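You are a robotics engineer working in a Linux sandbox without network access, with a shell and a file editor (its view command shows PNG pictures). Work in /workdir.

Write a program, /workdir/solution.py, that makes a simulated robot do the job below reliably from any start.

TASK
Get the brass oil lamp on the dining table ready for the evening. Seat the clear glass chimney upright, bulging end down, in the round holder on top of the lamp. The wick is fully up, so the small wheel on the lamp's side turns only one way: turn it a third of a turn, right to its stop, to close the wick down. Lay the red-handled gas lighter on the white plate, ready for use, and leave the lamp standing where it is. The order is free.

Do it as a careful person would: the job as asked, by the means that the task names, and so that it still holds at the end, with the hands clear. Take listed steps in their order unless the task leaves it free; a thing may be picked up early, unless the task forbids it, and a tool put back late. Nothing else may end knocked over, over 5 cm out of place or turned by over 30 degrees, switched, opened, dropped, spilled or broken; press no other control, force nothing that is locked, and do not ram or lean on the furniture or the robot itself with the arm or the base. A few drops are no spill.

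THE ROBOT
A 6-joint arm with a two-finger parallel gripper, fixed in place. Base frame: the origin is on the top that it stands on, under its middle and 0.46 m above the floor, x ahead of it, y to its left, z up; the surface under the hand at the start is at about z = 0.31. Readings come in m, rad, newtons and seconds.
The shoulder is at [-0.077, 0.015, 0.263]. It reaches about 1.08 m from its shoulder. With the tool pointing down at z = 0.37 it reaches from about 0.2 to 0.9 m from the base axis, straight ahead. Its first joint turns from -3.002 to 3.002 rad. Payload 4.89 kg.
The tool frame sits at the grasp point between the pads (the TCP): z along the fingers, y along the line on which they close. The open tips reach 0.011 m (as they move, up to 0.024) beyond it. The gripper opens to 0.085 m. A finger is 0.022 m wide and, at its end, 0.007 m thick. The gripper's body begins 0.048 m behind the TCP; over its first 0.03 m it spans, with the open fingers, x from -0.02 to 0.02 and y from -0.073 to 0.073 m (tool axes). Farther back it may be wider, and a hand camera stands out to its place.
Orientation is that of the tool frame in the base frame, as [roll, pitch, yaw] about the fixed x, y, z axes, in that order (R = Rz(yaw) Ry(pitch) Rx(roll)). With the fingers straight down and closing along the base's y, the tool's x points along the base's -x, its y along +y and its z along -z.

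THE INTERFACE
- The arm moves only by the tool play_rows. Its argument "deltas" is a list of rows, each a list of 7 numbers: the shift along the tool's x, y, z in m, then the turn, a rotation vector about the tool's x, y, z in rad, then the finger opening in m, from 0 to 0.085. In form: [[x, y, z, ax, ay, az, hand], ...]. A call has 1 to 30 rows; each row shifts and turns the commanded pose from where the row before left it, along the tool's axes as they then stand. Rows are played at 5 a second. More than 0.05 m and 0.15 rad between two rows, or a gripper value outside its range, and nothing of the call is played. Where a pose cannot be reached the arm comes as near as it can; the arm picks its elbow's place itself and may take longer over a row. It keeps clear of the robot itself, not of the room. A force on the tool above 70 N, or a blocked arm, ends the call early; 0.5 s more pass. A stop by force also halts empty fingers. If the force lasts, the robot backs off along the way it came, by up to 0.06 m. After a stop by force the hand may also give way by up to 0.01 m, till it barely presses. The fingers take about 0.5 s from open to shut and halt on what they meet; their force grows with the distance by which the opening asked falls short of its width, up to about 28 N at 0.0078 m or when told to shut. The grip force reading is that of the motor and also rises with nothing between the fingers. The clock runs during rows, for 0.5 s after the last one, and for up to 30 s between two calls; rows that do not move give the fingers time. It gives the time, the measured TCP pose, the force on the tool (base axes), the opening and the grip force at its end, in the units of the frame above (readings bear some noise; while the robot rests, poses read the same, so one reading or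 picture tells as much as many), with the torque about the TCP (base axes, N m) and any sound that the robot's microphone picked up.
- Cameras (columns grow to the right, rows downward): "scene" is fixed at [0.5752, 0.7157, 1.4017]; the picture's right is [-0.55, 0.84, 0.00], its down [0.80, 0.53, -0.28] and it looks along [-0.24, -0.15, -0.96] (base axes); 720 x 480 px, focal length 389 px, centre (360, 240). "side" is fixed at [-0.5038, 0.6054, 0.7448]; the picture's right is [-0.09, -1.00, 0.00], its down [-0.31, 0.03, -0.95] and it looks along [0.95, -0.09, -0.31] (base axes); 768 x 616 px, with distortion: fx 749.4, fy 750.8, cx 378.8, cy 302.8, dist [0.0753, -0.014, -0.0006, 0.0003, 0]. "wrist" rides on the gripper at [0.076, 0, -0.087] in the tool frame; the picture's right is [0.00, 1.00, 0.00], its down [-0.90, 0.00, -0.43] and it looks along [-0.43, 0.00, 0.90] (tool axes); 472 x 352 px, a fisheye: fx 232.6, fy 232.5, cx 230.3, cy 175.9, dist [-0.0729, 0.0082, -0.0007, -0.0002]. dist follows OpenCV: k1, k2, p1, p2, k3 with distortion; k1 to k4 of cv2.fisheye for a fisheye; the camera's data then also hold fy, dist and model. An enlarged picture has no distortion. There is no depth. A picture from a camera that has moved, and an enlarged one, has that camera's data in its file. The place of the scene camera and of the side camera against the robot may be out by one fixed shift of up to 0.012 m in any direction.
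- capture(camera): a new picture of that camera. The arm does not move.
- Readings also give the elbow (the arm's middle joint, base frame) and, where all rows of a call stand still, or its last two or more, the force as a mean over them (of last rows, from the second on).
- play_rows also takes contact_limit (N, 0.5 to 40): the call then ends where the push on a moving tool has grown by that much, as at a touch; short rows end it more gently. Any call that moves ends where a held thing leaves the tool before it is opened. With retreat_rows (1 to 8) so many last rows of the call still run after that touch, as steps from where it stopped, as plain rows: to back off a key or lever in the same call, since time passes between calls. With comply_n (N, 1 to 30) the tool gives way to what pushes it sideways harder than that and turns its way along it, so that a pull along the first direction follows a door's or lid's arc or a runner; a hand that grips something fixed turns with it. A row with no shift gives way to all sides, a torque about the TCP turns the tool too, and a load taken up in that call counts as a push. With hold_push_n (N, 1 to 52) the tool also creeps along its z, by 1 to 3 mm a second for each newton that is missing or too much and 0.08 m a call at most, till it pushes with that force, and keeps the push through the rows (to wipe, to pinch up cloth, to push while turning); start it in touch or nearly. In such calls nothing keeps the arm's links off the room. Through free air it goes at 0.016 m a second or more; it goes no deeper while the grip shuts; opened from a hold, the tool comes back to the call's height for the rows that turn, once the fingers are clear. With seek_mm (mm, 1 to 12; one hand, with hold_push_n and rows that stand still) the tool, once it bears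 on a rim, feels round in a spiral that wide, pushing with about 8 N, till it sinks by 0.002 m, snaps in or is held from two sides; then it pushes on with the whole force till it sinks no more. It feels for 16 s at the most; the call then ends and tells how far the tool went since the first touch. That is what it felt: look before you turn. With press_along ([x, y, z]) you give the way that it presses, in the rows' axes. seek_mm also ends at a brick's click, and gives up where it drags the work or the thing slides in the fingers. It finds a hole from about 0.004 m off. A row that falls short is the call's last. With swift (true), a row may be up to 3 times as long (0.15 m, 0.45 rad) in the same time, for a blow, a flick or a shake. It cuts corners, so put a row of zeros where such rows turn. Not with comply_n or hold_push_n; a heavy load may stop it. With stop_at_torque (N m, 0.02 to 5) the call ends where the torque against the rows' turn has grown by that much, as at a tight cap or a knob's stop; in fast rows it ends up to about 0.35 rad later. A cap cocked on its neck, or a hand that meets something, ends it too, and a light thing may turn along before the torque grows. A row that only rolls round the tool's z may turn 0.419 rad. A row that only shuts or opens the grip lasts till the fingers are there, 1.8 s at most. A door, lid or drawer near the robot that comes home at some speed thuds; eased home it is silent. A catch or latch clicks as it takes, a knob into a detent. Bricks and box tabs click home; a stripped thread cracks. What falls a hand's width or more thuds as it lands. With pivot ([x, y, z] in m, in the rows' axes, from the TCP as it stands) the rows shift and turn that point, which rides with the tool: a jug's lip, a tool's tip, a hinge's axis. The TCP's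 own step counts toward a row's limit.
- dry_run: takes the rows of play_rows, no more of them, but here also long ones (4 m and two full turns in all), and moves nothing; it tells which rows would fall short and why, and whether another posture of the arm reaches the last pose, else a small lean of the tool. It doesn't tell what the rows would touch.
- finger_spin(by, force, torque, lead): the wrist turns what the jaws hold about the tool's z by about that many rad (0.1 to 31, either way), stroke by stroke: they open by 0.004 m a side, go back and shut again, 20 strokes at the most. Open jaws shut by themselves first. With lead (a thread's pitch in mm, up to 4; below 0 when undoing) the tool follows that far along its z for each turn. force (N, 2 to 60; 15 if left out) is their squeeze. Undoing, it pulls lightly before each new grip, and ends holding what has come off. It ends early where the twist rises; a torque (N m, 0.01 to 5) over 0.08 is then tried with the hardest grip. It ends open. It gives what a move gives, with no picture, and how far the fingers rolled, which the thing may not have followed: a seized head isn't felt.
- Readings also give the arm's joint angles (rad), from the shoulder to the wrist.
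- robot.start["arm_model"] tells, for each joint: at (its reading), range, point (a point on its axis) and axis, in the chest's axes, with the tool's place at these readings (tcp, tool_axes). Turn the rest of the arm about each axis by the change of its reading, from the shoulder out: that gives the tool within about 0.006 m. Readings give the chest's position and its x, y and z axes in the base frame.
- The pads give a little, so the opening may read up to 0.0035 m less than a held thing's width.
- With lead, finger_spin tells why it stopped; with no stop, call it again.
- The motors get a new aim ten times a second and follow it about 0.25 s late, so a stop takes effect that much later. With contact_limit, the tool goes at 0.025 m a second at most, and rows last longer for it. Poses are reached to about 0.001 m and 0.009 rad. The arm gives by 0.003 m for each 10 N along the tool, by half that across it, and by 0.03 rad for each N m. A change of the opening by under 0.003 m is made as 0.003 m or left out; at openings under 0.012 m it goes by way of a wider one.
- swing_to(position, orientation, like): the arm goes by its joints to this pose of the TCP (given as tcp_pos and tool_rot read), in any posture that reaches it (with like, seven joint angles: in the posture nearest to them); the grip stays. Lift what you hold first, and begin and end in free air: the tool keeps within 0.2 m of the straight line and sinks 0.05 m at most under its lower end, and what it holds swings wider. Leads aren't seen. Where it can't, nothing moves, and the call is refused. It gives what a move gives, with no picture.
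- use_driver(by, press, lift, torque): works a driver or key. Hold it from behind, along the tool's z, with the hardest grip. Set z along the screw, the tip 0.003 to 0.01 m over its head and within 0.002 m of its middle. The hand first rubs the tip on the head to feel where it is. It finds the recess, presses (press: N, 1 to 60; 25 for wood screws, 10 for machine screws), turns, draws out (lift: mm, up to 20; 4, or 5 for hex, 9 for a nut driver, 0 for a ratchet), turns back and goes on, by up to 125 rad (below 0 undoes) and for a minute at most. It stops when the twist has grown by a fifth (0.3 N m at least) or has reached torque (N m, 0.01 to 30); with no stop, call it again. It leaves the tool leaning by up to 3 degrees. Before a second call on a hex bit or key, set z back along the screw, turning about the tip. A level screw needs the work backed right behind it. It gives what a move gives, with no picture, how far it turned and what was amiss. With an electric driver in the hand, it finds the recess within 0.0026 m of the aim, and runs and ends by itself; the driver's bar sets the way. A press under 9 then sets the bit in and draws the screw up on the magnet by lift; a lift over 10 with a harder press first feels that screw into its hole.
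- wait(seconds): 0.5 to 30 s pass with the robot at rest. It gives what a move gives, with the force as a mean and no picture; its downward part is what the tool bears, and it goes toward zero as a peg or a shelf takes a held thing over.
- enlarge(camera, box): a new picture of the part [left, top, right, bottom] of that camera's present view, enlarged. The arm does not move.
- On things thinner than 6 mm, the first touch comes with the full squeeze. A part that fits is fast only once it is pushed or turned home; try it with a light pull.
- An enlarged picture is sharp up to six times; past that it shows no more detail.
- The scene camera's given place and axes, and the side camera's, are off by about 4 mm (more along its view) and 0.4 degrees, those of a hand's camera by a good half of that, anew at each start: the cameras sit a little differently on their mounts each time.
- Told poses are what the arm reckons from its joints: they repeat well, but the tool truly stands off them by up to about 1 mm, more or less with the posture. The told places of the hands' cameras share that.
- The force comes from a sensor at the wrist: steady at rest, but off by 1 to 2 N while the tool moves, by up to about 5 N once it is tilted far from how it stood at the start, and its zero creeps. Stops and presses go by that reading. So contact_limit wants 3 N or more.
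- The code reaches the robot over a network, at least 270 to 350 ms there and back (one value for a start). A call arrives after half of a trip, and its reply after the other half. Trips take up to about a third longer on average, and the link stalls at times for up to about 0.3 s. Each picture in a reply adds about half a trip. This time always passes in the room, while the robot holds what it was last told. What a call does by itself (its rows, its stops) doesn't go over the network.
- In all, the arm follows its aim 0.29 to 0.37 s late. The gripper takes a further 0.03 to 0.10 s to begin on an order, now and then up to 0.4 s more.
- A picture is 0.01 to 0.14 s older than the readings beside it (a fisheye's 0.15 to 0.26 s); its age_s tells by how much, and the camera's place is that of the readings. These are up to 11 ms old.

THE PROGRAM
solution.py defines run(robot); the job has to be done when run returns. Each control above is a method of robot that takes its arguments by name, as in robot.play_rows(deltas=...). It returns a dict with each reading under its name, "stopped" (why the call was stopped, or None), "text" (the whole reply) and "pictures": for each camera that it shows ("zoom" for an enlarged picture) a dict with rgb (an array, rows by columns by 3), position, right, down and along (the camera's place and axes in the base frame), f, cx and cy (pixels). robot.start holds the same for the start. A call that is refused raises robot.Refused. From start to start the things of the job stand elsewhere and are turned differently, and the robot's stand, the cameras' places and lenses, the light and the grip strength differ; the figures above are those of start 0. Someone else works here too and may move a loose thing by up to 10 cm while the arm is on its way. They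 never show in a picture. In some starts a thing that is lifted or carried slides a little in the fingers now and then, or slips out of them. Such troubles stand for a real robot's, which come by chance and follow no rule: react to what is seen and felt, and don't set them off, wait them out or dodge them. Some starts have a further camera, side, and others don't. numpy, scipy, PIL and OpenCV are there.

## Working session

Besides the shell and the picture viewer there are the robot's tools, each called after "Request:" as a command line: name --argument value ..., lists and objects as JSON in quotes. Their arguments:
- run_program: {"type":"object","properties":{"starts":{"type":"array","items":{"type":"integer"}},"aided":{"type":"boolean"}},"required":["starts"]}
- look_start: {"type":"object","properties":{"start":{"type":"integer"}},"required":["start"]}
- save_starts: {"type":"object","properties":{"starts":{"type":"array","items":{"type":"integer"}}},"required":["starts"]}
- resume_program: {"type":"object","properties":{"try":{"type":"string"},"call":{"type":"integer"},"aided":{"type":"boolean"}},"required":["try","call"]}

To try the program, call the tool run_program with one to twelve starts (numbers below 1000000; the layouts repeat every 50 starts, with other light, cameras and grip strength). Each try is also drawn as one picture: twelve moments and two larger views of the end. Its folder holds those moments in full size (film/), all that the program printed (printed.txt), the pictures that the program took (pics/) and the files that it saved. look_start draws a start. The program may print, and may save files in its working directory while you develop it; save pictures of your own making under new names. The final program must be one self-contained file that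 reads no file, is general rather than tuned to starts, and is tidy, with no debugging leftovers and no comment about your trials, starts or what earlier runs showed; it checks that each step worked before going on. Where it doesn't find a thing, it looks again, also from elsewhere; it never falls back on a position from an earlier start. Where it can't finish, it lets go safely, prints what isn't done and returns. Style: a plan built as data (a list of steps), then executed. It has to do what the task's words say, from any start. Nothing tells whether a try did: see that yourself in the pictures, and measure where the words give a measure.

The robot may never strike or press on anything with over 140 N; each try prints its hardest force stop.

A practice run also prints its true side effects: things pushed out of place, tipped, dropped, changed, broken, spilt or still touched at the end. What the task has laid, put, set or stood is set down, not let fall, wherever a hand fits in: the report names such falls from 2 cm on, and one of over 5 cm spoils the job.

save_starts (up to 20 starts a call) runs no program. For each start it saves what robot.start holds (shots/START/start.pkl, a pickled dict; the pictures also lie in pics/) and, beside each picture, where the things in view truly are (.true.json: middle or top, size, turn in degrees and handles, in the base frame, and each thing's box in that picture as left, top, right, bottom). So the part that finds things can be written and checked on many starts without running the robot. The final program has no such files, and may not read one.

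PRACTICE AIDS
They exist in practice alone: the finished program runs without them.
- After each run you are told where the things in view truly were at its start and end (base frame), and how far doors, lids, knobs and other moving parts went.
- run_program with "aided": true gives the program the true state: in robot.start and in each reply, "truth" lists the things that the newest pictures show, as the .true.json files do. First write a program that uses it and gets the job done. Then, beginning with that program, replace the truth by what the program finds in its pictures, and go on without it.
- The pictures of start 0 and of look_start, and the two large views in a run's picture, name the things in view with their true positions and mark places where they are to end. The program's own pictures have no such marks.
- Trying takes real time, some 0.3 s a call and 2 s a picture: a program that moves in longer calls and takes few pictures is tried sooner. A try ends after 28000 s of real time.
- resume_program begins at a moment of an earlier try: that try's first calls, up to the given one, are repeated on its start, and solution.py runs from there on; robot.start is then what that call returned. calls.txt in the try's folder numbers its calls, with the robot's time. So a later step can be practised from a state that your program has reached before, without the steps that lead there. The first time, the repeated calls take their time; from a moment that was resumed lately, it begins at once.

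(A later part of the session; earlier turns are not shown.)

```bash
cd /workdir && cat src/a_head.py src/c_things.py; cat drop.py
```

```text
"""Gets the oil lamp ready: wick wheel to its stop, lighter on the plate, chimney in the holder."""
import itertools
from contextlib import suppress
from dataclasses import dataclass, field
from functools import partial

import cv2
import numpy as np
from scipy.spatial.transform import Rotation

UP = np.array([0.0, 0.0, 1.0])
TABLE_Z = 0.31


class Trouble(Exception):
    """A step did not work out."""


def unit(v):
    v = np.asarray(v, float)
    return v / np.linalg.norm(v, axis=-1, keepdims=True)


def distance(a, b):
    return np.linalg.norm(np.subtract(a, b), axis=-1)


def heading(angle):
    """The level unit vector at this angle from the base's x."""
    angle = np.asarray(angle, float)
    return np.stack([np.cos(angle), np.sin(angle), np.zeros_like(angle)], -1)


def wrap(angle):
    return (angle + np.pi) % (2 * np.pi) - np.pi


def turn(rotvec):
    return Rotation.from_rotvec(rotvec).as_matrix()


def on_table(xy, height=0.0):
    return np.array([xy[0], xy[1], TABLE_Z + height])


def grid(centre, within, step):
    """Places on a level grid, up to `within` from the centre."""
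    offsets = step * np.arange(-int(within / step), int(within / step) + 1)
    places = np.stack([*np.meshgrid(offsets, offsets), np.zeros((len(offsets),) * 2)], -1).reshape(-1, 3)
    return centre + places[np.linalg.norm(places, axis=1) <= within]


def pose(position, axes):
    """A 4x4 pose from a position and a rotation matrix."""
    matrix = np.eye(4)
    matrix[:3, :3], matrix[:3, 3] = axes, position
    return matrix


def shifted(matrix, by):
    return pose(matrix[:3, 3] + by, matrix[:3, :3])


def backed_off(tool, by):
    return shifted(tool, -by * tool[:3, 2])


def upright(places, yaws):
    """Upright frames (n, 4, 4) at the places, turned by the yaws."""
    places, yaws = np.broadcast_arrays(places, np.asarray(yaws, float)[..., None])
    frames = np.tile(np.eye(4), (places.size // 3, 1, 1))
    frames[:, :3, :3], frames[:, :3, 3] = turn(yaws.reshape(-1, 3) * UP), places.reshape(-1, 3)
    return frames


def is_upright(frame):
    return frame[2, 2] > 0.8


def carried(matrix, points):
    """Points given in a pose's own frame, in the frame around it."""
    return np.asarray(points) @ matrix[:3, :3].T + matrix[:3, 3]


def turned_about(matrix, point, rotvec):
    rotation = turn(rotvec)
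    return pose(point + rotation @ (matrix[:3, 3] - point), rotation @ matrix[:3, :3])


def hand_axes(yaw, lean, camera_side=1):
    """Tool axes with the fingers leaning from straight down toward `yaw` and closing level.

    The hand camera is on top for camera_side 1 and underneath for -1."""
    z = np.sin(lean) * heading(yaw) - np.cos(lean) * UP
    x = camera_side * (np.cos(lean) * heading(yaw) + np.sin(lean) * UP)
    return np.column_stack([x, np.cross(z, x), z])


# ---------------------------------------------------------------- the things (m, heights over the table)

LAMP_BODY = [(0.044, 0.049), (0.0498, 0.061), (0.0498, 0.072), (0.045, 0.081), (0.03, 0.091)]
HOLDER_FLOOR, HOLDER_FLOOR_RADIUS = 0.094, 0.0267
HOLDER_RIM, HOLDER_MOUTH_RADIUS = 0.107, 0.0305
WICK_TOP = 0.122
WHEEL_HEIGHT, WHEEL_OUT, WHEEL_RADIUS, WHEEL_THICK = 0.098, 0.064, 0.011, 0.008
WHEEL_TRAVEL = 2 * np.pi / 3
CHIMNEY = [(0.0356, 0.04), (0.0335, 0.062), (0.0205, 0.102), (0.0198, 0.18)]
CHIMNEY_FOOT = [(0.0245, 0.0), (0.0255, 0.014)]
CHIMNEY_TALL, NECK_RADIUS, BULGE_RADIUS, GLASS_THICK = 0.18, 0.0198, 0.035, 0.0018
# The frame of a chimney that lies on its bulge and its rim, over the place under its bulge, top toward x.
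LYING = pose([-0.05, 0, 0.038], turn([0, np.radians(96.3), 0]))
HANDLE_LONG, HANDLE_WIDE, HANDLE_TALL, WAND_END, WAND_RADIUS = 0.11, 0.022, 0.028, 0.195, 0.0045
PLATE_RADIUS, PLATE_RIM, PLATE_FLOOR = 0.1, 0.025, 0.012


@dataclass
class Layout:
    """What is known of the table. A place is the point on which a thing stands."""
    edge: tuple = None
    middle: np.ndarray = None       # the place that the scene camera looks at
    lamp: np.ndarray = None
    wheel_yaw: float = None
    chimney: np.ndarray = None
    fallen: np.ndarray = None       # the chimney's frame while it lies on its side
    lighter: np.ndarray = None
    lighter_yaw: float = None
    plate: np.ndarray = None
    known: list = field(default_factory=list)       # all places at which things have stood

    def place(self, name):
        return getattr(self, name)

    def places(self, within, step, inside=0.02):
        """A grid of places round the middle, at least so far inside the table's edge."""
        places = grid(self.middle, within, step)
        return places[places[:, :2] @ self.edge[0] - self.edge[1] > inside]

    def put(self, name, frame):
        """Notes that a thing stands at, or below, this frame."""
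        setattr(self, name, self.grounded(name, frame[:3, 3]))
        self.known.append(self.place(name))
        yaw = np.arctan2(frame[1, 0], frame[0, 0])
        if name == "lamp":
            self.wheel_yaw = yaw
        elif name == "lighter":
            self.lighter_yaw = yaw
        elif name == "chimney":
            self.fallen = None if is_upright(frame) else frame

    def grounded(self, name, places):
        """The places at the height of what would bear the thing there: table, plate or holder."""
        places = np.array(places, float)
        places[..., 2] = TABLE_Z
        if name == "lighter" and self.plate is not None:
            places[..., 2] += PLATE_FLOOR * (distance(places, self.plate) < PLATE_RADIUS)
        if name == "chimney" and self.lamp is not None:
            places[..., 2] += HOLDER_FLOOR * (distance(places, self.lamp) < HOLDER_MOUTH_RADIUS)
        return places

    def wheel(self):
        return self.lamp + WHEEL_OUT * heading(self.wheel_yaw) + WHEEL_HEIGHT * UP

    def seat(self):
        return self.lamp + HOLDER_FLOOR * UP

    def posts(self, without=()):
        """The things as upright cylinders (x, y, radius, top)."""
        parts = []
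        if self.lamp is not None:
            parts += [("lamp", self.lamp, r, h) for r, h in
                      ((0.051, 0.075), (0.045, 0.084), (0.033, HOLDER_RIM), (0.012, WICK_TOP))]
            parts += [("wheel", self.wheel(), 0.012, WHEEL_RADIUS)]
        if self.chimney is not None and self.fallen is None:
            parts += [("chimney", self.chimney, 0.036, 0.085), ("chimney", self.chimney, 0.022, CHIMNEY_TALL)]
        elif self.chimney is not None:
            parts += [("chimney", at, r, r) for *at, r in carried_balls(self.fallen, chimney_balls())]
        if self.lighter is not None:
            parts += [("lighter", self.lighter + s * heading(self.lighter_yaw), 0.016, 0.03)
                      for s in np.arange(-0.045, WAND_END, 0.03)]
        if self.plate is not None:
            parts += [("plate", self.plate, PLATE_RADIUS, PLATE_RIM)]
        return [(at[0], at[1], r, at[2] + h) for name, at, r, h in parts if name not in without]

    def room(self, points, without=()):
        """How far each point is from the nearest thing, seen from above."""
        posts = np.reshape(self.posts(without), (-1, 4))
        return (distance(points[:, None, :2], posts[:, :2]) - posts[:, 2]).min(1, initial=1.0)


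def on_lamp(foot):
    """Whether a chimney with its foot there stands on the lamp and not on the table."""
    return foot[2] > TABLE_Z + HOLDER_FLOOR / 2


def lighter_frame(place, yaw):
    """The frame under the handle's middle, x toward the wand's tip."""
    return pose(place, turn(yaw * UP))


def lighter_balls():
    return np.array([(s, 0, 0.013, 0.015 if s < 0.06 else 0.008) for s in np.arange(-0.045, WAND_END + 0.01, 0.02)])


def chimney_balls():
    return np.array([(0, 0, height, radius) for height, radius in
                     ((0.02, 0.03), (0.048, 0.037), (0.085, 0.028), (0.12, 0.022), (0.16, 0.022))])


def carried_balls(frame, balls):
    return np.column_stack([carried(frame, balls[:, :3]), balls[:, 3]])


def height_over_table(balls):
    return (balls[:, 2] - balls[:, 3]).min() - TABLE_Z




# ---- development: drop the lighter near the plate
def _drop(job, k, done=set()):
    if k in done: return
    done.add(k)
    arm, layout = job.arm, job.layout
    rng = np.random.default_rng(int(abs(layout.lamp[0])*1e4)+k)
    grip = np.linalg.inv(job.load.hold)
    for _ in range(300):
        yaw = rng.uniform(-np.pi, np.pi); at = layout.plate + rng.uniform(0.03, 0.16)*heading(rng.uniform(-np.pi, np.pi))
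        frame = lighter_frame(at + rng.uniform(0.08, 0.13)*UP, yaw) @ pose([0, 0, 0], turn([rng.uniform(-0.5, 0.5), rng.uniform(-0.1, 0.2), 0]))
        pts = carried(frame, lighter_balls()[:, :3])
        if (pts[:, :2] @ layout.edge[0] - layout.edge[1]).min() > 0.1 and pts[:, 0].min() > 0.0 and layout.room(pts, ['plate']).min() > 0.05 and ease(np.array([frame @ grip]), layout, 0.04, held=job.load.balls())[0] > 0.9: break
    job.go(frame @ grip)
    print('dropping at', distance(at, layout.plate).round(3), 'from the plate')
    arm.play([[0, 0, 0, 0, 0, 0, 0.06]] * 4); arm.play([[0, 0, 0, 0, 0, 0, 0.0]] * 3)
    raise Trouble('dropped on purpose')
_s = PLAN[3]
PLAN = PLAN[:2] + [Step(f'lighter {k}', _s.actions[:-1] + [(_drop, k)] + _s.actions[-1:] + [(_s.check,)]) for k in range(4)]
ROUNDS = 1
```

```bash
cd /workdir && cat src/d_plan.py src/e_robot.py
```

```text
# ---------------------------------------------------------------- choosing poses and ways

OPEN = 0.085
WHEEL_OPENING, LIGHTER_OPENING = 0.038, 0.046
FINGER_ROOM = 0.0149
WHEEL_DEPTH = 0.012
NECK_GRIP = 0.148
NECK_DEPTH = 0.003
OVER_SEAT, OVER_PLATE = 0.055, 0.09
LIGHTER_MIDDLE = 0.045      # how far ahead of the handle's middle the plate's middle is to be


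def ease(poses, layout, opening, without=(), held=None, tips=True, spare=0.0):
    """For each pose 1 if it is well within reach and clear of everything, 0 at the limit, less beyond.

    `spare` is further clearance that is wished for; the lack of it costs half of the ease at most."""
    joints = joints_for(poses)
    result = np.fmin(np.minimum(joint_room(joints) / 0.1, 1.0), shoulder_gap(joints, layout.edge) / 0.008)
    good = result > 0
    if not good.any():
        return result
    frames = arm_frames(joints[good])
    tools, posts, spare = frames["tool"], layout.posts(without), np.broadcast_to(spare, good.shape)[good]
    gaps = [(gap_to(*arm_balls(frames), layout.posts(), layout.edge), 0.03)]
    for balls, needed in ((hand_balls(opening), 0.012), (tip_balls(opening) if tips else None, 0.003), (held, 0.015)):
        if balls is not None:
            gaps.append((gap_to(*placed_balls(tools, balls), posts, layout.edge), needed))
    for gap, needed in gaps:
        result[good] = np.min([result[good], gap / needed, 0.5 + 0.5 * gap / (needed + spare)], 0)
    return result


def ease_of_runs(runs, layout, opening, **how):
    """The least ease along each run of poses (n, k, 4, 4); -1 where a joint would have to jump."""
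    runs = np.asarray(runs)
    count, length = runs.shape[:2]
    least = ease(runs.reshape(-1, 4, 4), layout, opening, **how).reshape(count, length).min(1)
    if length == 1:
        return least
    jumps = np.nan_to_num(np.abs(np.diff(joints_for(runs).reshape(count, length, 6), axis=1))).max((1, 2))
    return np.where(jumps < 1.2, least, -1.0)


def best_of(eases, costs, what):
    """The index of the easiest choice, less its cost."""
    eases = np.asarray(eases)
    if eases.max() < 0.1:
        raise Trouble(f"the arm has no clear way to {what}")
    return int(np.argmax(np.where(eases >= 0.1, eases - np.asarray(costs), -np.inf)))


def effort(poses, joints):
    """How far the joints have to turn to get to each pose."""
    return np.nan_to_num(np.abs(joints_for(poses) - joints) @ [1, 1, 1, 0.7, 0.7, 0.4], nan=20.0)


def view_pose(layout, target, away, joints, wanted=-UP, unlike=()):
    """A pose whose hand camera looks at `target`, about along `wanted`, rolled apart from the poses `unlike`."""
    poses, costs = [], []
    for yaw, lean, roll in itertools.product(np.radians(range(0, 360, 30)), np.radians([1, 15, 30, 45]),
                                             np.radians(range(0, 360, 30))):
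        sight = hand_axes(yaw, lean)
        axes = sight @ turn(roll * UP) @ turn([0, np.arcsin(-CAMERA_LOOKS[0]) - 0.12, 0])
        poses.append(pose(target - away * sight[:, 2] - axes @ CAMERA_AT, axes))
        costs.append(0.6 * np.arccos(np.clip(sight[:, 2] @ wanted, -1, 1))
                     + sum(0.25 * (1 + axes[:, 1] @ other[:3, 1]) for other in unlike))
    poses = np.array(poses)
    eases = ease(poses, layout, OPEN, spare=0.03)
    return poses[best_of(eases, costs + 0.04 * effort(poses, joints), "look from close by")]


def resting_joints(joints):
    """The nearest posture with the hand high up, near the base and pointing down."""
    return np.array([np.clip(joints[0], -1.4, 1.4), -0.08, 1.05, 0.97, np.pi / 2, joints[5]])


def wheel_grip(layout, slant, side, roll):
    """The tool on the wheel's rim, `slant` off the wheel's axis and rolled about that axis from upright."""
    axes = hand_axes(layout.wheel_yaw + np.pi, np.pi / 2 - slant, side)
    grip = pose(layout.wheel() + 0.002 * heading(layout.wheel_yaw) - WHEEL_DEPTH * axes[:, 2], axes)
    return turned_about(grip, layout.wheel(), roll * heading(layout.wheel_yaw))


def plan_wheel(layout, joints):
    """The slant, camera side, middle roll and length of the best stroke on the wheel."""
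    choices = list(itertools.product(np.radians(range(30, 121, 10)), (1, -1), np.radians(range(-40, 41, 5)),
                                     np.radians([46, 34, 23])))
    runs = []
    for slant, side, roll, stroke in choices:
        grips = [wheel_grip(layout, slant, side, roll + k * stroke / 2) for k in (-1, 0, 1)]
        runs.append([backed_off(grips[1], 0.05), *grips])
    runs = np.array(runs)
    costs = [0.25 * abs(roll) + 0.15 * abs(slant - 1.4) - 0.8 * stroke for slant, _, roll, stroke in choices]
    eases = ease_of_runs(runs, layout, WHEEL_OPENING, without=["wheel"])
    return choices[best_of(eases, costs + 0.01 * effort(runs[:, 0], joints), "the wick wheel")]


def tips_down_to(tool, level, openings):
    """The tool moved along its fingers till their tips, at these openings, just clear the level."""
    lowest = min(carried(tool, tip_balls(opening)[:, :3])[:, 2].min() for opening in openings) - 0.005
    return backed_off(tool, (level + 0.0025 - lowest) / -tool[2, 2])


def handle_grip(pitch, side, roll=0.0):
    """The tool on the lighter's handle behind its trigger, in the lighter's frame, the tips just off the table."""
    axes = turn([roll, 0, 0]) @ hand_axes(0.0, pitch, side)
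    return tips_down_to(pose([-0.013, 0, HANDLE_WIDE / 2], axes), 0.0, (HANDLE_WIDE, LIGHTER_OPENING))


def plate_runs(layout, grip):
    """For each direction of the wand, the tool over the plate and down on it; and the ease of each such run."""
    downs = [lighter_frame(layout.plate - LIGHTER_MIDDLE * heading(yaw) + 0.023 * UP, yaw) @ grip
             for yaw in np.radians(range(0, 360, 10))]
    runs = np.array([[shifted(down, OVER_PLATE * UP), down] for down in downs])
    held = carried_balls(np.linalg.inv(grip), lighter_balls())
    held[:, 3] -= 0.012
    return runs, ease_of_runs(runs, layout, 0.04, without=["plate", "lighter"], held=held)


def plan_plate(layout, grip, joints):
    """The tool over the plate and down on it, for the lighter held in this grip."""
    runs, eases = plate_runs(layout, grip)
    return runs[best_of(eases, 0.1 * effort(runs[:, 0], joints), "the plate")]


def plan_lighter(layout, joints):
    """The pitch, camera side and roll of a grip on the lighter with which the plate can be reached too."""
    frame = lighter_frame(layout.lighter, layout.lighter_yaw)
    grips = list(itertools.product(np.radians(range(-50, 51, 10)), (1, -1)))
    at_plate = {g: plate_runs(layout, handle_grip(*g))[1].max() for g in grips}
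    choices = [(*g, roll) for g in grips for roll in np.radians(range(-24, 25, 3))]
    tools = [frame @ handle_grip(*choice) for choice in choices]
    runs = np.array([[backed_off(tool, 0.07), tool, shifted(tool, 0.04 * UP)] for tool in tools])
    eases = np.minimum(ease_of_runs(runs, layout, LIGHTER_OPENING, without=["lighter"], tips=False),
                       [at_plate[choice[:2]] for choice in choices])
    costs = [0.25 * abs(pitch) + 1.3 * abs(roll) for pitch, _, roll in choices] + 0.01 * effort(runs[:, 0], joints)
    return choices[best_of(eases, costs, "the lighter")]


def neck_grip(foot, yaw, lean):
    """The tool on the neck of a chimney that stands at `foot`."""
    axes = hand_axes(yaw, lean)
    return pose(foot + NECK_GRIP * UP - NECK_DEPTH * axes[:, 2], axes)


def before_neck(grip):
    """Where the open hand waits before, and goes after, a grip on the neck."""
    return shifted(backed_off(grip, 0.075), 0.02 * UP)


def bearing(point):
    return np.arctan2(point[1] - SHOULDER[1], point[0] - SHOULDER[0])


NECK_SWINGS = np.radians(range(-70, 71, 5))


def neck_lift(grip, foot):
    """The poses that lift the chimney over the lamp's top; off the table they lead a little toward the robot."""
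    if on_lamp(foot):
        return [shifted(grip, OVER_SEAT * UP)]
    rise = HOLDER_FLOOR + OVER_SEAT
    return [shifted(grip, 0.01 * UP), shifted(grip, rise * (UP - 0.28 * heading(bearing(foot))))]


def neck_eases(layout, foot, lean):
    """The ease of a grip on the neck at `foot` for each of the swings off the arm's own bearing."""
    grips = [neck_grip(foot, bearing(foot) + swing, lean) for swing in NECK_SWINGS]
    runs = [[before_neck(grip), grip, *neck_lift(grip, foot)] for grip in grips]
    return ease_of_runs(runs, layout, OPEN, without=["chimney"], tips=False)


def plan_chimney(layout):
    """The lean and yaw of a grip on the chimney with which the lamp can be reached too."""
    choices, eases, costs = [], [], []
    for lean in np.radians([40, 45, 50, 55, 60, 65, 70, 75]):
        at_table, at_lamp = neck_eases(layout, layout.chimney, lean), neck_eases(layout, layout.seat(), lean)
        for (i, first), (j, second) in itertools.product(enumerate(NECK_SWINGS), repeat=2):
            if first * second > 0:
                choices.append((lean, bearing(layout.chimney) + first))
                eases.append(min(at_table[i], at_lamp[j]))
                costs.append(0.3 * abs(lean - 1.0) + 0.05 * (abs(first) + abs(second)))
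    return choices[best_of(eases, costs, "the chimney")]


def plan_seat(layout, hold, joints):
    """The tool pose that has the chimney, whose frame in the tool frame is `hold`, upright in the holder."""
    downs = upright(layout.seat(), bearing(layout.seat()) + NECK_SWINGS) @ np.linalg.inv(hold)
    runs = np.array([[shifted(down, OVER_SEAT * UP), down, before_neck(down)] for down in downs])
    eases = ease_of_runs(runs, layout, OPEN, without=["chimney"], tips=False)
    return downs[best_of(eases, 0.1 * effort(runs[:, 0], joints), "the holder")]


def free_places(layout, without=()):
    """A few clear places in easy reach, the best first; they lie between known places and the table's edge."""
    normal, offset = layout.edge
    dice = np.random.default_rng(0)
    first, second = dice.choice(np.array(layout.known)[:, :2], (2, 1000))
    places = first + dice.random((1000, 1)) * (second - first)
    places -= np.outer(dice.random(1000) * (places @ normal - offset - 0.14), normal)
    merit = np.minimum(layout.room(places, without), 0.16) - 0.3 * np.abs(distance(places, SHOULDER[:2]) - 0.66)
    return [on_table(place) for place in places[np.argsort(-merit)[:100:20]]]


def plan_set_down(layout, tool, held, joints):
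    """The nearest tool pose from which the held balls can be lowered onto the bare table."""
    balls = carried_balls(tool, held)
    here = balls[:, :3].mean(0)
    overs = [shifted(turned_about(tool, here, swing * UP), (place - here) * [1, 1, 0])
             for place in [here, *free_places(layout)] for swing in np.radians(range(0, 360, 15))]
    runs = [[over, shifted(over, (0.016 - height_over_table(balls)) * UP)] for over in overs]
    eases = ease_of_runs(runs, layout, LIGHTER_OPENING, held=held)
    return overs[best_of(eases, 0.6 * effort(overs, joints), "a free place")]


def fallen_run(frame, height, width, lean, side, roll):
    """The tool before, on and lifting the fallen chimney, which is `width` thick at this height over its foot."""
    axes = hand_axes(roll, lean, side)
    grip = frame @ pose(height * UP - 0.008 * axes[:, 2], axes)
    grip = max(grip, tips_down_to(grip, TABLE_Z, (width, width + FINGER_ROOM)), key=lambda tool: tool[2, 3])
    return [backed_off(grip, 0.07), grip, shifted(grip, 0.035 * UP - 0.02 * heading(bearing(grip[:3, 3])))]


def plan_righting(layout, joints):
    """A run of poses that picks the fallen chimney up, its width there, and the pose that puts it on a free place.

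    By its neck it can be stood up; where only its bulge is in reach it is first laid down nearer."""
    standing = upright(free_places(layout, ["chimney"])[0], np.radians(range(0, 360, 10)))
    for height, width, leans, goals in ((0.14, 2 * NECK_RADIUS, range(55, 96, 10), standing),
                                        (0.041, 2 * BULGE_RADIUS, range(75, 146, 10), standing @ LYING)):
        choices = list(itertools.product(np.radians(leans), (1, -1), np.radians(range(-30, 31, 6))))
        runs = np.array([fallen_run(layout.fallen, height, width, *choice) for choice in choices])
        downs = (goals @ np.linalg.inv(layout.fallen) @ runs[:, None, 1]).reshape(-1, 4, 4)
        how = dict(layout=layout, opening=width + FINGER_ROOM, without=["chimney"], tips=False)
        at_goal = ease_of_runs([[shifted(down, OVER_SEAT * UP), down, backed_off(down, 0.06)] for down in downs], **how)
        eases = np.minimum(at_goal, np.repeat(ease_of_runs(runs, **how), len(goals)))
        grip_costs = 0.8 * np.abs(choices)[:, 2] + 0.01 * effort(runs[:, 0], joints)
        outward = goals[:, :3, 2] @ heading(bearing(standing[0, :3, 3]))
        costs = (grip_costs[:, None] + 0.3 * outward).ravel() + 0.02 * effort(downs, joints)
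        with suppress(Trouble):
            best = best_of(eases, costs, "the chimney")
            return runs[best // len(goals)], width, downs[best]
    raise Trouble("the arm has no clear way to the fallen chimney")


def joint_way(stops):
    """Tool poses along straight joint moves through the given postures."""
    way = [np.linspace(a, b, int(np.abs(b - a).max() / 0.04) + 2)[1:] for a, b in zip(stops, stops[1:])]
    return arm_frames(np.concatenate(way))["tool"]


def joint_ways(start, goal):
    """Ways by the joints: the direct one, then ever higher ones, then detours."""
    def lifted(tool, by):
        joints, higher = joints_for(np.array([tool, shifted(tool, by * UP)]))
        return higher if np.abs(higher - joints).max() < 0.8 else joints - 1.5 * by * np.array([0, 1, 0, 1, 0, 0])

    if np.isnan(joints_for(np.array([start, goal]))).any():
        raise Trouble("a pose is out of reach")
    for up, down in sorted(itertools.product((0, 0.05, 0.1, 0.17, 0.25), repeat=2), key=sum):
        yield joint_way([lifted(start, 0), lifted(start, up), lifted(goal, down), lifted(goal, 0)])
    first, last, dice = lifted(start, 0.02), lifted(goal, 0.02), np.random.default_rng(0)
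    for spread in np.linspace(0.3, 1.3, 150):
        between = first + dice.random() * (last - first) + spread * dice.normal(0, [0.25, 0.2, 0.2, 0.25, 0.25, 0.5])
        yield joint_way([lifted(start, 0), first, between, last, lifted(goal, 0)])


def level_ways(start, goal):
    """Ever higher ways up, round the base and down to the goal that keep what is held upright."""
    first, last = (distance(end[:2, 3], SHOULDER[:2]) for end in (start, goal))
    swing = wrap(bearing(goal[:3, 3]) - bearing(start[:3, 3]))
    rest = Rotation.from_matrix(turn(-swing * UP) @ goal[:3, :3] @ start[:3, :3].T).as_rotvec()
    for level in max(start[2, 3], goal[2, 3]) + np.array([0, 0.03, 0.06, 0.1]):
        way = [shifted(start, t * (level - start[2, 3]) * UP) for t in np.linspace(0.2, 1, 5)]
        for t in np.linspace(0, 1, 25)[1:]:
            at = SHOULDER + (first + t * (last - first)) * heading(bearing(start[:3, 3]) + t * swing)
            way.append(pose([at[0], at[1], level], turn(t * swing * UP) @ turn(t * rest) @ start[:3, :3]))
        yield np.array(way + [shifted(goal, t * (level - goal[2, 3]) * UP) for t in np.linspace(0.8, 0, 5)])


def plan_way(layout, start, goal, opening, level=False, **how):
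    """A clear way from one tool pose to another; close to its ends it may be as tight as they are."""
    ends = np.array([start, goal])
    lacking = 1 - ease(ends, layout, opening, **how)
    ways, eases = [], []
    for way in (level_ways if level else joint_ways)(start, goal):
        gone = distance(way[:, None, :3, 3], ends[:, :3, 3])
        spare = np.minimum(0.3 * gone.min(1), 0.0 if level else 0.03)
        excused = (lacking * np.clip(1.5 - gone / 0.06, 0, 1)).max(1)
        jumps = np.abs(np.diff(joints_for(way), axis=0)).max() > 1.2
        ways.append(way)
        eases.append(-1.0 if jumps else (ease(way, layout, opening, spare=spare, **how) + excused).min())
        if eases[-1] >= 0.8:
            break
    return ways[best_of(eases, 0.001 * np.arange(len(ways)), "its next place")]


# ---------------------------------------------------------------- cameras and the robot's controls

class View:
    """A picture with its camera's data."""

    def __init__(self, data, error=0.0):
        self.rgb = np.asarray(data["rgb"])
        self.position = np.array(data["position"], float) + error
        self.axes = np.column_stack([data["right"], data["down"], data["along"]]).astype(float)
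        self.focal = np.array([data["f"], data.get("fy", data["f"])])
        self.centre = np.array([data["cx"], data["cy"]])
        self.fisheye = np.array(data["dist"]) if data.get("model") == "fisheye" else None
        self.size = np.array(self.rgb.shape[1::-1])

    def pixels(self, points):
        local = (np.asarray(points) - self.position) @ self.axes
        if self.fisheye is None:
            return self.centre + self.focal * local[..., :2] / np.maximum(local[..., 2:], 1e-3)
        off_axis = np.maximum(np.linalg.norm(local[..., :2], axis=-1, keepdims=True), 1e-9)
        angle = np.arctan2(off_axis, local[..., 2:])
        bent = angle * np.polyval([*self.fisheye[::-1], 1], angle**2)
        return self.centre + self.focal * bent * local[..., :2] / off_axis

    def box_around(self, points):
        """The box of this picture's shape that holds the points, kept inside the picture."""
        pixels = self.pixels(points).reshape(-1, 2)
        low, high = np.clip(pixels.min(0), 0, self.size), np.clip(pixels.max(0), 0, self.size)
        shape = self.size / self.size[1] if self.fisheye is None else np.ones(2)
        half = shape * np.clip(((high - low) / shape).max(), self.size[1] / 6, self.size[1] - 2) / 2
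        middle = np.clip((low + high) / 2, half, self.size - half)
        return [int(round(v)) for v in (*(middle - half), *(middle + half))]


class Arm:
    """The robot's controls, in terms of tool poses in the base frame."""

    def __init__(self, robot):
        self.robot = robot
        self.opening = self.last_open = OPEN
        self.note(robot.start)
        self.cameras = {name: View(robot.start["pictures"][name]) for name in ("scene", "wrist")}
        self.wrist_mount = np.linalg.inv(self.tool) @ pose(self.cameras["wrist"].position, self.cameras["wrist"].axes)
        self.scene_error = np.zeros(3)
        self.wrist_error = np.zeros(3)

    def note(self, reply):
        self.tool = pose(reply["tcp_pos"], Rotation.from_euler("xyz", reply["tool_rot"]).as_matrix())
        self.joints = np.delete(reply["joint angles"], 2)
        self.width = reply["grip_width"]
        self.force = np.array(reply.get("mean force", reply["ft_force"]))
        self.torque = np.array(reply["torque"])
        self.stopped = reply["stopped"]

    def rows_along(self, poses, step, twist):
        """Rows that lead through the poses, none longer than `step` m or `twist` rad."""
        poses = np.array([self.tool, *poses])
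        turns = Rotation.from_matrix(poses[:-1, :3, :3].transpose(0, 2, 1) @ poses[1:, :3, :3]).as_rotvec()
        shifts = np.diff(poses[:, :3, 3], axis=0)
        lengths = np.maximum(np.linalg.norm(shifts, axis=1) / step, np.linalg.norm(turns, axis=1) / twist) + 1e-9
        marks = np.concatenate([[0], np.cumsum(lengths)])
        pace = [0.3, 0.7] + [1.0] * max(int(np.ceil(marks[-1])) - 2, 0) + [0.7, 0.3] if marks[-1] > 1 else [1.0]
        rows, last = [], self.tool
        for mark in np.cumsum(pace) / np.sum(pace) * marks[-1]:
            i = min(np.searchsorted(marks, mark) - 1, len(lengths) - 1)
            part = (mark - marks[i]) / lengths[i]
            here = pose(poses[i, :3, 3] + part * shifts[i], poses[i, :3, :3] @ turn(part * turns[i]))
            change = np.linalg.inv(last) @ here
            rows.append([*change[:3, 3], *Rotation.from_matrix(change[:3, :3]).as_rotvec(), self.opening])
            last = here
        return rows

    def play(self, rows, **options):
        """Plays the rows, up to a stop."""
        for first in range(0, len(rows), 30):
            deltas = [[float(v) for v in row] for row in rows[first:first + 30]]
            self.note(self.robot.play_rows(deltas=deltas, **options))
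            if self.stopped:
                break

    def feel(self, poses, step=0.003, twist=0.02, **options):
        """Moves along the poses; tells whether something ended the move early."""
        self.play(self.rows_along(poses, step, twist), **options)
        return bool(self.stopped)

    def is_at(self, tool):
        turned = Rotation.from_matrix(tool[:3, :3].T @ self.tool[:3, :3]).magnitude()
        return distance(tool[:3, 3], self.tool[:3, 3]) < 0.0012 and turned < 0.0173

    def follow(self, poses, step=0.035, twist=0.11):
        """Moves along the poses, to their end."""
        goal = poses[-1]
        for way in (poses, [goal]):
            if not all(map(self.is_at, way)) and self.feel(way, step, twist):
                raise Trouble(f"the arm was stopped: {self.stopped}")
            if distance(self.tool[:3, 3], goal[:3, 3]) > 0.01:
                raise Trouble("the arm fell short of its aim")

    def fingers(self, opening):
        self.last_open = opening or self.last_open
        if opening != self.opening:
            self.opening = opening
            self.play([[0, 0, 0, 0, 0, 0, opening]] * 3)

    def rest(self, seconds=0.6):
        """Stands still and reads the mean force."""
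        self.note(self.robot.wait(seconds=seconds))

    def error(self, camera):
        """How far a camera stands from its told place."""
        return self.scene_error if camera == "scene" else self.tool[:3, :3] @ self.wrist_error

    def capture(self, camera):
        return View(self.robot.capture(camera=camera)["pictures"][camera], self.error(camera))

    def enlarge(self, camera, points):
        """An enlarged picture of the points."""
        view = self.cameras[camera]
        if camera == "wrist":
            placed = self.tool @ self.wrist_mount
            view.position, view.axes = placed[:3, 3], placed[:3, :3]
        box = view.box_around(points - self.error(camera))
        return View(self.robot.enlarge(camera=camera, box=box)["pictures"]["zoom"], self.error(camera))


def ball_points(centre, radius):
    """Points on a ball, to frame it in a picture."""
    directions = [d for d in itertools.product((-1, 0, 1), repeat=3) if any(d)]
    return centre + radius * unit(directions)
```

```bash
cd /workdir && cat src/f_see.py; cat dbg.py
```

```text
# ---------------------------------------------------------------- finding outlines in pictures
#
# An outline is a thing's edges as seen from one place. Each edge has a "sense": how the tones
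# (lightness, redness, yellowness) on its inner side differ from those on its outer side.

BRASS = (-0.8, -2.0, 4.5)
LIGHT_BRASS = (2.5, 0.0, 0.0)
WICK = (-1.0, 0.0, -2.5)
RED = (-0.3, 3.5, -1.5)
STEEL = (0.0, -4.0, -3.0)
TRIGGER = (-0.5, -2.5, 0.0)
CHINA = (1.2, -2.0, -1.5)
GLASS = (-9.0, -3.0, -3.0)
GLASS_RIM = (3.0, -9.0, -9.0)
GLASS_CORE = (4.0, -5.0, -5.0)
SHIFT_X, SHIFT_Y, SHIFT_Z, TIP_X, TIP_Y, SPIN = np.eye(6)


def tones(view, blur):
    """The picture's lightness, redness and yellowness, blurred by so many pixels."""
    red, green, blue = np.moveaxis(np.log(cv2.GaussianBlur(view.rgb.astype(np.float32), (0, 0), blur) + 6), -1, 0)
    return np.dstack([(red + green + blue) / 3, red - green, green - blue])


def sampled(view, image, points):
    """The image at the points (m, n, 3); NaN outside it."""
    pixels = view.pixels(points).astype(np.float32)
    return cv2.remap(image, pixels, None, cv2.INTER_LINEAR, borderMode=cv2.BORDER_CONSTANT, borderValue=(np.nan,) * 3)


class Outline:
    """Probes along a thing's edges, in the thing's frame, for an eye at the given place in that frame."""

    def __init__(self, eye):
        self.eye = eye
        self.points, self.across, self.senses = np.empty((3, 0, 3))
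        self.weights = np.empty(0)

    def add(self, path, outward, sense, weight=1.0, keep=None):
        """An edge along a path of points; `outward` tells its outer side."""
        middles, steps = (path[1:] + path[:-1]) / 2, np.diff(path, axis=0)
        outward = np.broadcast_to(outward, path.shape)
        across = np.cross(steps, unit(middles - self.eye))
        lengths = np.linalg.norm(across, axis=1) + 1e-12
        across *= (np.sign((across * (outward[1:] + outward[:-1])).sum(1)) / lengths)[:, None]
        keep = np.ones(len(middles), bool) if keep is None else keep(middles)
        self.points, self.across = np.vstack([self.points, middles[keep]]), np.vstack([self.across, across[keep]])
        self.senses = np.vstack([self.senses, np.tile(sense, (keep.sum(), 1))])
        self.weights = np.concatenate([self.weights, weight * lengths[keep]])

    def line(self, a, b, outward, sense, weight=1.0):
        self.add(np.linspace(a, b, int(np.linalg.norm(np.subtract(b, a)) / 0.003) + 2), outward, sense, weight)

    def arc(self, radius, height, sense, first=-np.pi, last=np.pi, **how):
        """Part of a level circle about the thing's axis; angle 0 faces the eye."""
        count = int(abs(last - first) * radius / 0.003) + 2
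        outward = heading(np.arctan2(self.eye[1], self.eye[0]) + np.linspace(first, last, count))
        self.add(radius * outward + height * UP, outward, sense, **how)

    def turned_shape(self, profile, sense, weight=1.0):
        """The silhouette of a shape turned about the thing's axis, given by (radius, height) from below."""
        away, facing = max(np.hypot(*self.eye[:2]), 1e-4), np.arctan2(self.eye[1], self.eye[0])
        before = 0.0
        for (r0, h0), (r1, h1) in zip(profile, profile[1:]):
            limit = np.arccos(np.clip((r0 + (r1 - r0) / (h1 - h0) * (self.eye[2] - h0)) / away, -1, 1))
            for side in (-1, 1):
                if limit > before + 0.02:
                    self.arc(r0, h0, sense, side * before, side * limit, weight=weight)
                if 0 < limit < np.pi:
                    outward = heading(facing + side * limit)
                    self.line(r0 * outward + h0 * UP, r1 * outward + h1 * UP, outward, sense, weight)
            before = limit

    def hull(self, corners, sense, weight=1.0):
        """The silhouette of the convex shape with these corners."""
        middle = corners.mean(0)
        sight = unit(middle - self.eye)
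        plane = np.linalg.svd(sight[None])[2][1:]
        flat = (corners - self.eye) @ plane.T / ((corners - self.eye) @ sight)[:, None]
        ring = corners[cv2.convexHull(flat.astype(np.float32), returnPoints=False)[:, 0]]
        for a, b in zip(ring, np.roll(ring, -1, axis=0)):
            self.line(a, b, (a + b) / 2 - middle, sense, weight)

    def scores(self, view, image, frames, reach, most=400):
        """How well the picture's edges agree with the outline at each frame, from -1 to 1."""
        some = slice(None, None, -(-len(self.points) // most))
        points, across, senses, weights = self.points[some], self.across[some], self.senses[some], self.weights[some]
        probes = np.vstack([points - reach * across, points + reach * across])
        result = []
        for part in np.array_split(frames, len(frames) // 4000 + 1):
            seen = sampled(view, image, probes @ part[:, :3, :3].transpose(0, 2, 1) + part[:, None, :3, 3])
            contrast = np.nan_to_num(((seen[:, :len(points)] - seen[:, len(points):]) * senses).sum(2))
            result.append((contrast / (1 + np.abs(contrast))) @ weights / weights.sum())
        return np.concatenate(result)


def box_corners(size, centre, rounding=0.0):
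    """Points round the corners of a box with rounded edges."""
    signs = np.array(list(itertools.product((-1, 1), repeat=3)))
    return np.vstack([centre + signs * (np.array(size) / 2 - rounding * np.array(inset))
                      for inset in itertools.permutations((0.3, 0.7, 1.0))])


def rod_corners(first, last, radius, height):
    """Points round both ends of a level rod along x."""
    return np.array([[x, radius * np.cos(a), height + radius * np.sin(a)]
                     for x in (first, last) for a in np.linspace(0, 2 * np.pi, 16, endpoint=False)])


def lamp_round(eye):
    """The lamp without the parts that depend on how it is turned."""
    outline = Outline(eye)

    def over_rim(points):
        passing = points + (eye - points) * (HOLDER_RIM - HOLDER_FLOOR) / (eye[2] - HOLDER_FLOOR)
        return np.hypot(passing[:, 0], passing[:, 1]) < HOLDER_MOUTH_RADIUS - 0.0005

    outline.turned_shape(LAMP_BODY, BRASS)
    outline.arc(HOLDER_FLOOR_RADIUS, HOLDER_FLOOR, LIGHT_BRASS, weight=1.5, keep=over_rim)
    outline.arc(HOLDER_MOUTH_RADIUS, HOLDER_RIM, -np.array(LIGHT_BRASS))
    return outline


def lamp_outline(eye):
    """The lamp, with its wheel along x."""
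    outline = lamp_round(eye)
    outline.hull(box_corners((0.0105, 0.0025, 0.004), (0, 0, WICK_TOP - 0.002)), WICK, 3.0)
    wheel = rod_corners(WHEEL_OUT - WHEEL_THICK / 2, WHEEL_OUT + WHEEL_THICK / 2, WHEEL_RADIUS, WHEEL_HEIGHT)
    outline.hull(wheel, BRASS, 3.0)
    return outline


def handle_outline(eye):
    outline = Outline(eye)
    outline.hull(box_corners((HANDLE_LONG, HANDLE_WIDE, HANDLE_TALL), HANDLE_TALL / 2 * UP, 0.005), RED)
    return outline


def lighter_outline(eye, side=0):
    """The lighter with its trigger on top (side 0), or to its right (1) or left (-1)."""
    outline = Outline(eye)
    axis = pose((HANDLE_WIDE if side else HANDLE_TALL) / 2 * UP, turn([side * np.pi / 2, 0, 0]))
    for corners, sense, weight in ((box_corners((HANDLE_LONG, HANDLE_WIDE, HANDLE_TALL), 0.0, 0.005), RED, 1.0),
                                   (rod_corners(HANDLE_LONG / 2, WAND_END, WAND_RADIUS, 0.0), STEEL, 0.5),
                                   (box_corners((0.026, 0.014, 0.007), (0.028, 0, 0.0175), 0.001), TRIGGER, 1.0)):
        outline.hull(carried(axis, corners), sense, weight)
    return outline


def plate_outline(eye):
    outline = Outline(eye)
    outline.arc(PLATE_RADIUS - 0.0005, PLATE_RIM - 0.0015, CHINA)
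    return outline


def chimney_outline(eye):
    outline = Outline(eye)
    outline.turned_shape(CHIMNEY, GLASS)
    outline.arc(NECK_RADIUS, CHIMNEY_TALL, GLASS_RIM, weight=0.6)
    outline.arc(NECK_RADIUS - GLASS_THICK, CHIMNEY_TALL, -np.array(GLASS_RIM), weight=0.6)
    return outline


def held_chimney_outline(eye):
    """The edges of a held chimney that the fingers leave free: rim, inside of the neck and bulge."""
    outline = Outline(eye)
    for first, last in ((-0.9, 0.9), (2.1, 2 * np.pi - 2.1)):
        outline.arc(NECK_RADIUS, CHIMNEY_TALL, GLASS_RIM, first, last)
        outline.arc(NECK_RADIUS - GLASS_THICK, CHIMNEY_TALL, -np.array(GLASS_RIM), first, last)
    outline.arc(CHIMNEY[2][0] - GLASS_THICK, CHIMNEY[2][1], -np.array(GLASS), 1.8, 2 * np.pi - 1.8, weight=1.5)
    outline.arc(0.035, 0.048, GLASS, -1.2, 1.2)
    return outline


def lying_chimney_outline(eye):
    """The dark sides of a chimney that lies along x, and the pale core between them."""
    outline = Outline(carried(np.linalg.inv(LYING), eye))
    outline.turned_shape(CHIMNEY_FOOT + CHIMNEY, GLASS)
    outline.turned_shape([(radius - 0.007, height) for radius, height in CHIMNEY_FOOT + CHIMNEY], GLASS_CORE, 0.6)
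    outline.weights *= outline.points[:, 2] > 0
    outline.points, outline.across = carried(LYING, outline.points), outline.across @ LYING[:3, :3].T
    return outline


def chimney_from_above(eye):
    """The dark ring that the chimney's bulge makes."""
    outline = Outline(eye)
    outline.arc(*CHIMNEY[0], GLASS)
    outline.arc(0.021, 0.03, -np.array(GLASS), weight=0.7)
    return outline


@dataclass
class Sighting:
    frame: np.ndarray
    score: float

    @property
    def place(self):
        return self.frame[:3, 3]


def seen_from(view, shape, frame):
    return shape(carried(np.linalg.inv(frame), view.position))


def pixel_size(view, frame):
    """How many metres a pixel covers at the thing."""
    return np.linalg.norm(frame[:3, 3] + 0.06 * frame[:3, 2] - view.position) / view.focal[0]


def moved(frame, moves):
    """The frame after each move: a shift and a rotation vector in its own axes."""
    changes = np.tile(np.eye(4), (len(moves), 1, 1))
    changes[:, :3, :3], changes[:, :3, 3] = turn(moves[:, 3:]), moves[:, :3]
    return frame @ changes


def sweep(view, shape, like, frames, reach, count=1, apart=0.03):
    """Sightings at the best few frames, well apart, of the outline that the thing has at the frame `like`."""
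    image = tones(view, max(0.6, 0.6 * reach / pixel_size(view, like)))
    scores = seen_from(view, shape, like).scores(view, image, frames, reach, most=48 if len(frames) > 5000 else 150)
    best = []
    for _ in range(count):
        best.append(Sighting(frames[np.argmax(scores)], scores.max()))
        scores[distance(frames[:, :3, 3], best[-1].place) < apart] = -1
    return best


def settle(view, shape, frame, freedoms, reach, finest=0.0005):
    """Slides the outline onto the picture's edges, with ever finer probes."""
    freedoms = np.array(freedoms)
    pattern = np.array(list(itertools.product((0, -1, 1), repeat=len(freedoms))))
    finest = max(1.3 * pixel_size(view, frame), finest)
    for reach in np.geomspace(max(reach, finest), finest, 3):
        outline = seen_from(view, shape, frame)
        image = tones(view, max(0.6, 0.6 * reach / pixel_size(view, frame)))
        shifts = freedoms[:, None, :3] + np.cross(freedoms[:, None, 3:], outline.points)
        effect = (shifts * outline.across).sum(2) * np.sqrt(outline.weights / outline.weights.sum())
        sizes, directions = np.linalg.eigh(effect @ effect.T)
        steps = pattern @ (directions / np.sqrt(sizes + 1e-6)).T @ freedoms
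        for size in reach * np.array([0.5, 0.2, 0.07]):
            for _ in range(6):
                frames = moved(frame, size * steps)
                scores = outline.scores(view, image, frames, reach)
                frame = frames[np.argmax(scores)]
                if np.argmax(scores) == 0:
                    break
    return Sighting(frame, scores.max())


def facing(view, places):
    """Upright frames at the places whose x points toward the camera."""
    away = view.position - np.atleast_2d(places)
    return upright(np.atleast_2d(places), np.arctan2(away[:, 1], away[:, 0]))


def ranked(sightings):
    return sorted(sightings, key=lambda sighting: -sighting.score)


def most_like(sightings):
    return ranked(sightings)[0]


def find_round(view, shape, places, step, count=3):
    """Sightings of a round thing that stands at one of the places, which lie `step` apart."""
    like = facing(view, np.median(places, axis=0))[0]
    return [settle(view, shape, rough.frame, [SHIFT_X, SHIFT_Y], step)
            for rough in sweep(view, shape, like, facing(view, places), 1.2 * step, count)]


def find_lamp(view, places, step):
    place = most_like(find_round(view, lamp_round, places, step, 2)).place
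    reach = max(0.002, 1.3 * pixel_size(view, pose(place, np.eye(3))))
    image = tones(view, max(0.6, 0.6 * reach / pixel_size(view, pose(place, np.eye(3)))))
    frames = upright(place, np.radians(range(0, 360, 3)))
    scores = [seen_from(view, lamp_outline, frame).scores(view, image, frame[None], reach)[0] for frame in frames]
    return settle(view, lamp_outline, frames[np.argmax(scores)], [SHIFT_X, SHIFT_Y, SHIFT_Z, SPIN], reach)


def find_lighter(view, places, step):
    like = pose(view.position - np.linalg.norm(np.median(places, axis=0) - view.position) * UP, np.eye(3))
    frames = upright(places[:, None], np.radians(range(0, 180, 12)))
    freedoms, sightings = [SHIFT_X, SHIFT_Y, SPIN], []
    for rough in sweep(view, handle_outline, like, frames, max(step, 0.007), 3):
        handle = settle(view, handle_outline, rough.frame, freedoms, 0.008, 0.0025).frame
        for either in moved(handle, np.outer([0, np.pi], SPIN)):
            lengthwise = moved(either, np.outer(np.arange(-0.06, 0.06, 0.002), SHIFT_X))
            best = sweep(view, lighter_outline, either, lengthwise, max(0.003, pixel_size(view, either)))[0]
            sightings.append(settle(view, lighter_outline, best.frame, freedoms, 0.003, 0.002))
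    frame = most_like(sightings).frame
    return most_like(settle(view, partial(lighter_outline, side=side), frame, freedoms, 0.003, 0.002)
                     for side in (0, 1, -1))


def find_chimney(view, places, step):
    return most_like(find_round(view, chimney_outline, places, step, 4))


def find_lying_chimney(view, places, step):
    yaws = np.radians(range(0, 360, 6))
    likes = upright(np.median(places, axis=0), yaws)
    found = [sweep(view, lying_chimney_outline, like, upright(places, yaw), step)[0] for like, yaw in zip(likes, yaws)]
    sighting = most_like(settle(view, lying_chimney_outline, rough.frame, [SHIFT_X, SHIFT_Y, SPIN], step)
                         for rough in ranked(found)[:8])
    return Sighting(sighting.frame @ LYING, sighting.score)


def find_held_chimney(view, frame):
    """The chimney in the hand, which may have slid down from the frame or tipped between the fingers."""
    moves = [ahead * SHIFT_X + up * SHIFT_Z + tip * (TIP_Y - CHIMNEY_TALL * SHIFT_X)
             for ahead, up, tip in itertools.product(np.arange(-0.014, 0.0141, 0.001), np.arange(-0.054, 0.0061, 0.001),
                                                     np.arange(-0.24, 0.241, 0.012))]
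    found = sweep(view, held_chimney_outline, frame, moved(frame, np.array(moves)), 0.001, 5, 0.004)
    return most_like(settle(view, held_chimney_outline, rough.frame, [SHIFT_X, SHIFT_Y, SHIFT_Z, TIP_X, TIP_Y], 0.001)
                     for rough in found)


def still_at(view, shape, place, least):
    """Whether a round thing, of which only a part may show, stands at the place."""
    sighting = most_like(find_round(view, shape, grid(place, 0.02, 0.002), 0.002, 1))
    return sighting.score > least and distance(sighting.place, place) < 0.02 * distance(view.position, place) + 0.001


def find_table_edge(view):
    """The table's edge next to the robot, as (normal, distance from the base's origin)."""
    image = tones(view, 1.0)
    offsets, along = np.arange(0.17, 0.33, 0.004), np.linspace(-1.0, 1.0, 161)
    best = (-np.inf, None)
    for angle in np.radians(np.arange(-180, 180, 1.0)):
        line = offsets[:, None, None] * heading(angle) + along[:, None] * heading(angle + np.pi / 2) + TABLE_Z * UP
        sides = [sampled(view, image, line + by * heading(angle))[..., 0] for by in (0.008, 0.03, -0.008, -0.03)]
        contrast = np.nan_to_num(np.minimum(sides[0], sides[1]) - np.maximum(sides[2], sides[3]))
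        scores = np.clip(contrast, 0, 0.35).mean(1)
        best = max(best, (scores.max(), (heading(angle)[:2], offsets[np.argmax(scores)])), key=lambda pair: pair[0])
    if best[0] < 0.04:
        raise Trouble("the table's edge can't be made out")
    return best[1]




# ---- development logger
def _install():
    import pickle, functools
    global run
    G=globals(); lines=[]; T={}; st={'t':0}; replies=[]
    f1=lambda a:np.array2string(np.asarray(a,float),precision=1,suppress_small=True)
    def log(*a): lines.append('%6.1f #%d '%(st['t'],len(replies))+' '.join(str(x) for x in a))
    def true(name):
        try:
            if name=='lamp': return np.array(T['oil lamp gallery']['top'][:2])
            if name=='lighter': l=T['gas lighter']; return (np.array(l['centre'])-0.07*heading(np.radians(l['yaw'])))[:2]
            return np.array(T[{'plate':'side plate','chimney':'lamp chimney'}[name]]['centre'][:2])
        except KeyError: return None
    class Rec:
        def __init__(s,r): s.r=r; s.start=r.start; s.Refused=r.Refused; s.seen(r.start,'start')
        def seen(s,rep,name):
            st['t']=rep.get('clock',st['t'])
            for x in rep.get('truth',[]):
                o=T.get(x['name'])
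                if o and 'centre' in x and x['name'] in('lamp chimney','gas lighter','side plate','oil lamp') and (distance(o['centre'],x['centre'])>0.008 or abs(o.get('tilt',0)-x.get('tilt',0))>2) and 'tcp_pos' in rep:
                    if rep['grip_width']>0.044 or rep['grip_width']<0.01 or distance(x['centre'],rep['tcp_pos'])>0.12 or abs(o.get('tilt',0)-x.get('tilt',0))>2:
                        log('TRUTH',x['name'],o['centre'],o.get('yaw'),o.get('tilt'),'->',x['centre'],x.get('yaw'),x.get('tilt'),'tcp',rep['tcp_pos'],'w',rep['grip_width'])
                T[x['name']]=x
            if rep.get('stopped'): log('stopped',rep['stopped'][:90],rep['tcp_pos'],f1(rep['ft_force']))
            if rep.get('sound') or 'sound' in rep.get('text','')[:2000].lower(): log('SOUND',[l for l in rep['text'].split('\n') if 'sound' in l.lower()])
        def __getattr__(s,n):
            def call(**k):
                rep=getattr(s.r,n)(**k)
                replies.append((n,k,{a:({c:{e:g for e,g in d.items() if e!='rgb'} for c,d in b.items()} if a=='pictures' else b) for a,b in rep.items()}))
                s.seen(rep,n); return rep
            return call
    def after(owner,name,fn):
        old=getattr(owner,name) if owner else G[name]
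        @functools.wraps(old)
        def new(*a,**k):
            r=old(*a,**k); fn(r,*a,**k); return r
        setattr(owner,name,new) if owner else G.__setitem__(name,new)
    def spot(r,self,camera,view,name,p,doubt=0):
        t=true(name); log('spot',camera,name,*(('%.2f'%r.score,f1(1000*r.place),'err',f1(1000*(r.place[:2]-t)) if t is not None else '') if r else ('NONE',)))
    after(Worker,'spot',spot)
    last={}
    after(None,'most_like',lambda r,*a:last.__setitem__('s',r)); after(None,'settle',lambda r,*a:last.__setitem__('settle',r))
    after(None,'still_at',lambda r,v,shape,place,least:log('still',shape.__name__,r,'%.2f'%last['s'].score,f1(1000*(last['s'].place-place))))
    after(None,'find_held_chimney',lambda r,v,f:log('held %.2f'%r.score,'foot',f1(1000*(np.linalg.inv(f)@r.frame)[:3,3]),'tilt',f1(np.degrees(r.frame[:2,2]))))
    after(Job,'wheel_torque',lambda r,self:log('torque %.3f'%r,'wound %.0f'%np.degrees(self.wound),'true',T.get('wick wheel',{}).get('now')))
    after(Worker,'lower',lambda r,self,*a:log('touch',self.load.name,r and '%.1f'%(1000*r),f1(self.arm.force)))
    after(None,'find_lying_chimney',lambda r,*a:log('lying %.2f'%r.score,'err',f1(1000*(carried(r.frame,0.09*UP)[:2]-true('chimney'))) if T else ''))
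    after(None,'plan_righting',lambda r,*a:log('plan_righting width',r[1],'fingers',f1(10*r[0][1][:3,2]),'down',f1(1000*r[2][:3,3])))
    after(Worker,'grip',lambda r,self,w,what:log('grip',what,self.arm.width))
    after(None,'plan_wheel',lambda r,*a:log('plan_wheel',f1(np.degrees(r))))
    after(None,'plan_lighter',lambda r,*a:log('plan_lighter',f1(np.degrees(r))))
    old_attempt=attempt
    def new_attempt(job,aim,actions):
        log('==',aim,len(actions)); r=old_attempt(job,aim,actions)
        if 'measure' in aim: log('cal',f1(1000*job.arm.wrist_error),f1(1000*job.arm.scene_error))
        if 'chimney' in aim and r: s=last['settle']; log('seated %.2f'%s.score,f1(1000*(s.place-job.layout.seat())),f1(np.degrees(s.frame[:2,2])))
        return r
    G['attempt']=new_attempt
    real_print=print
    def p(*a): log('PRINT',*a); real_print(*a)
    G['print']=p
    inner=run
    def run(robot):
        try: inner(Rec(robot))
        finally:
            open('log.txt','w').write('\n'.join(lines)+'\n'); pickle.dump(replies,open('replies.pkl','wb'))
_install()
```

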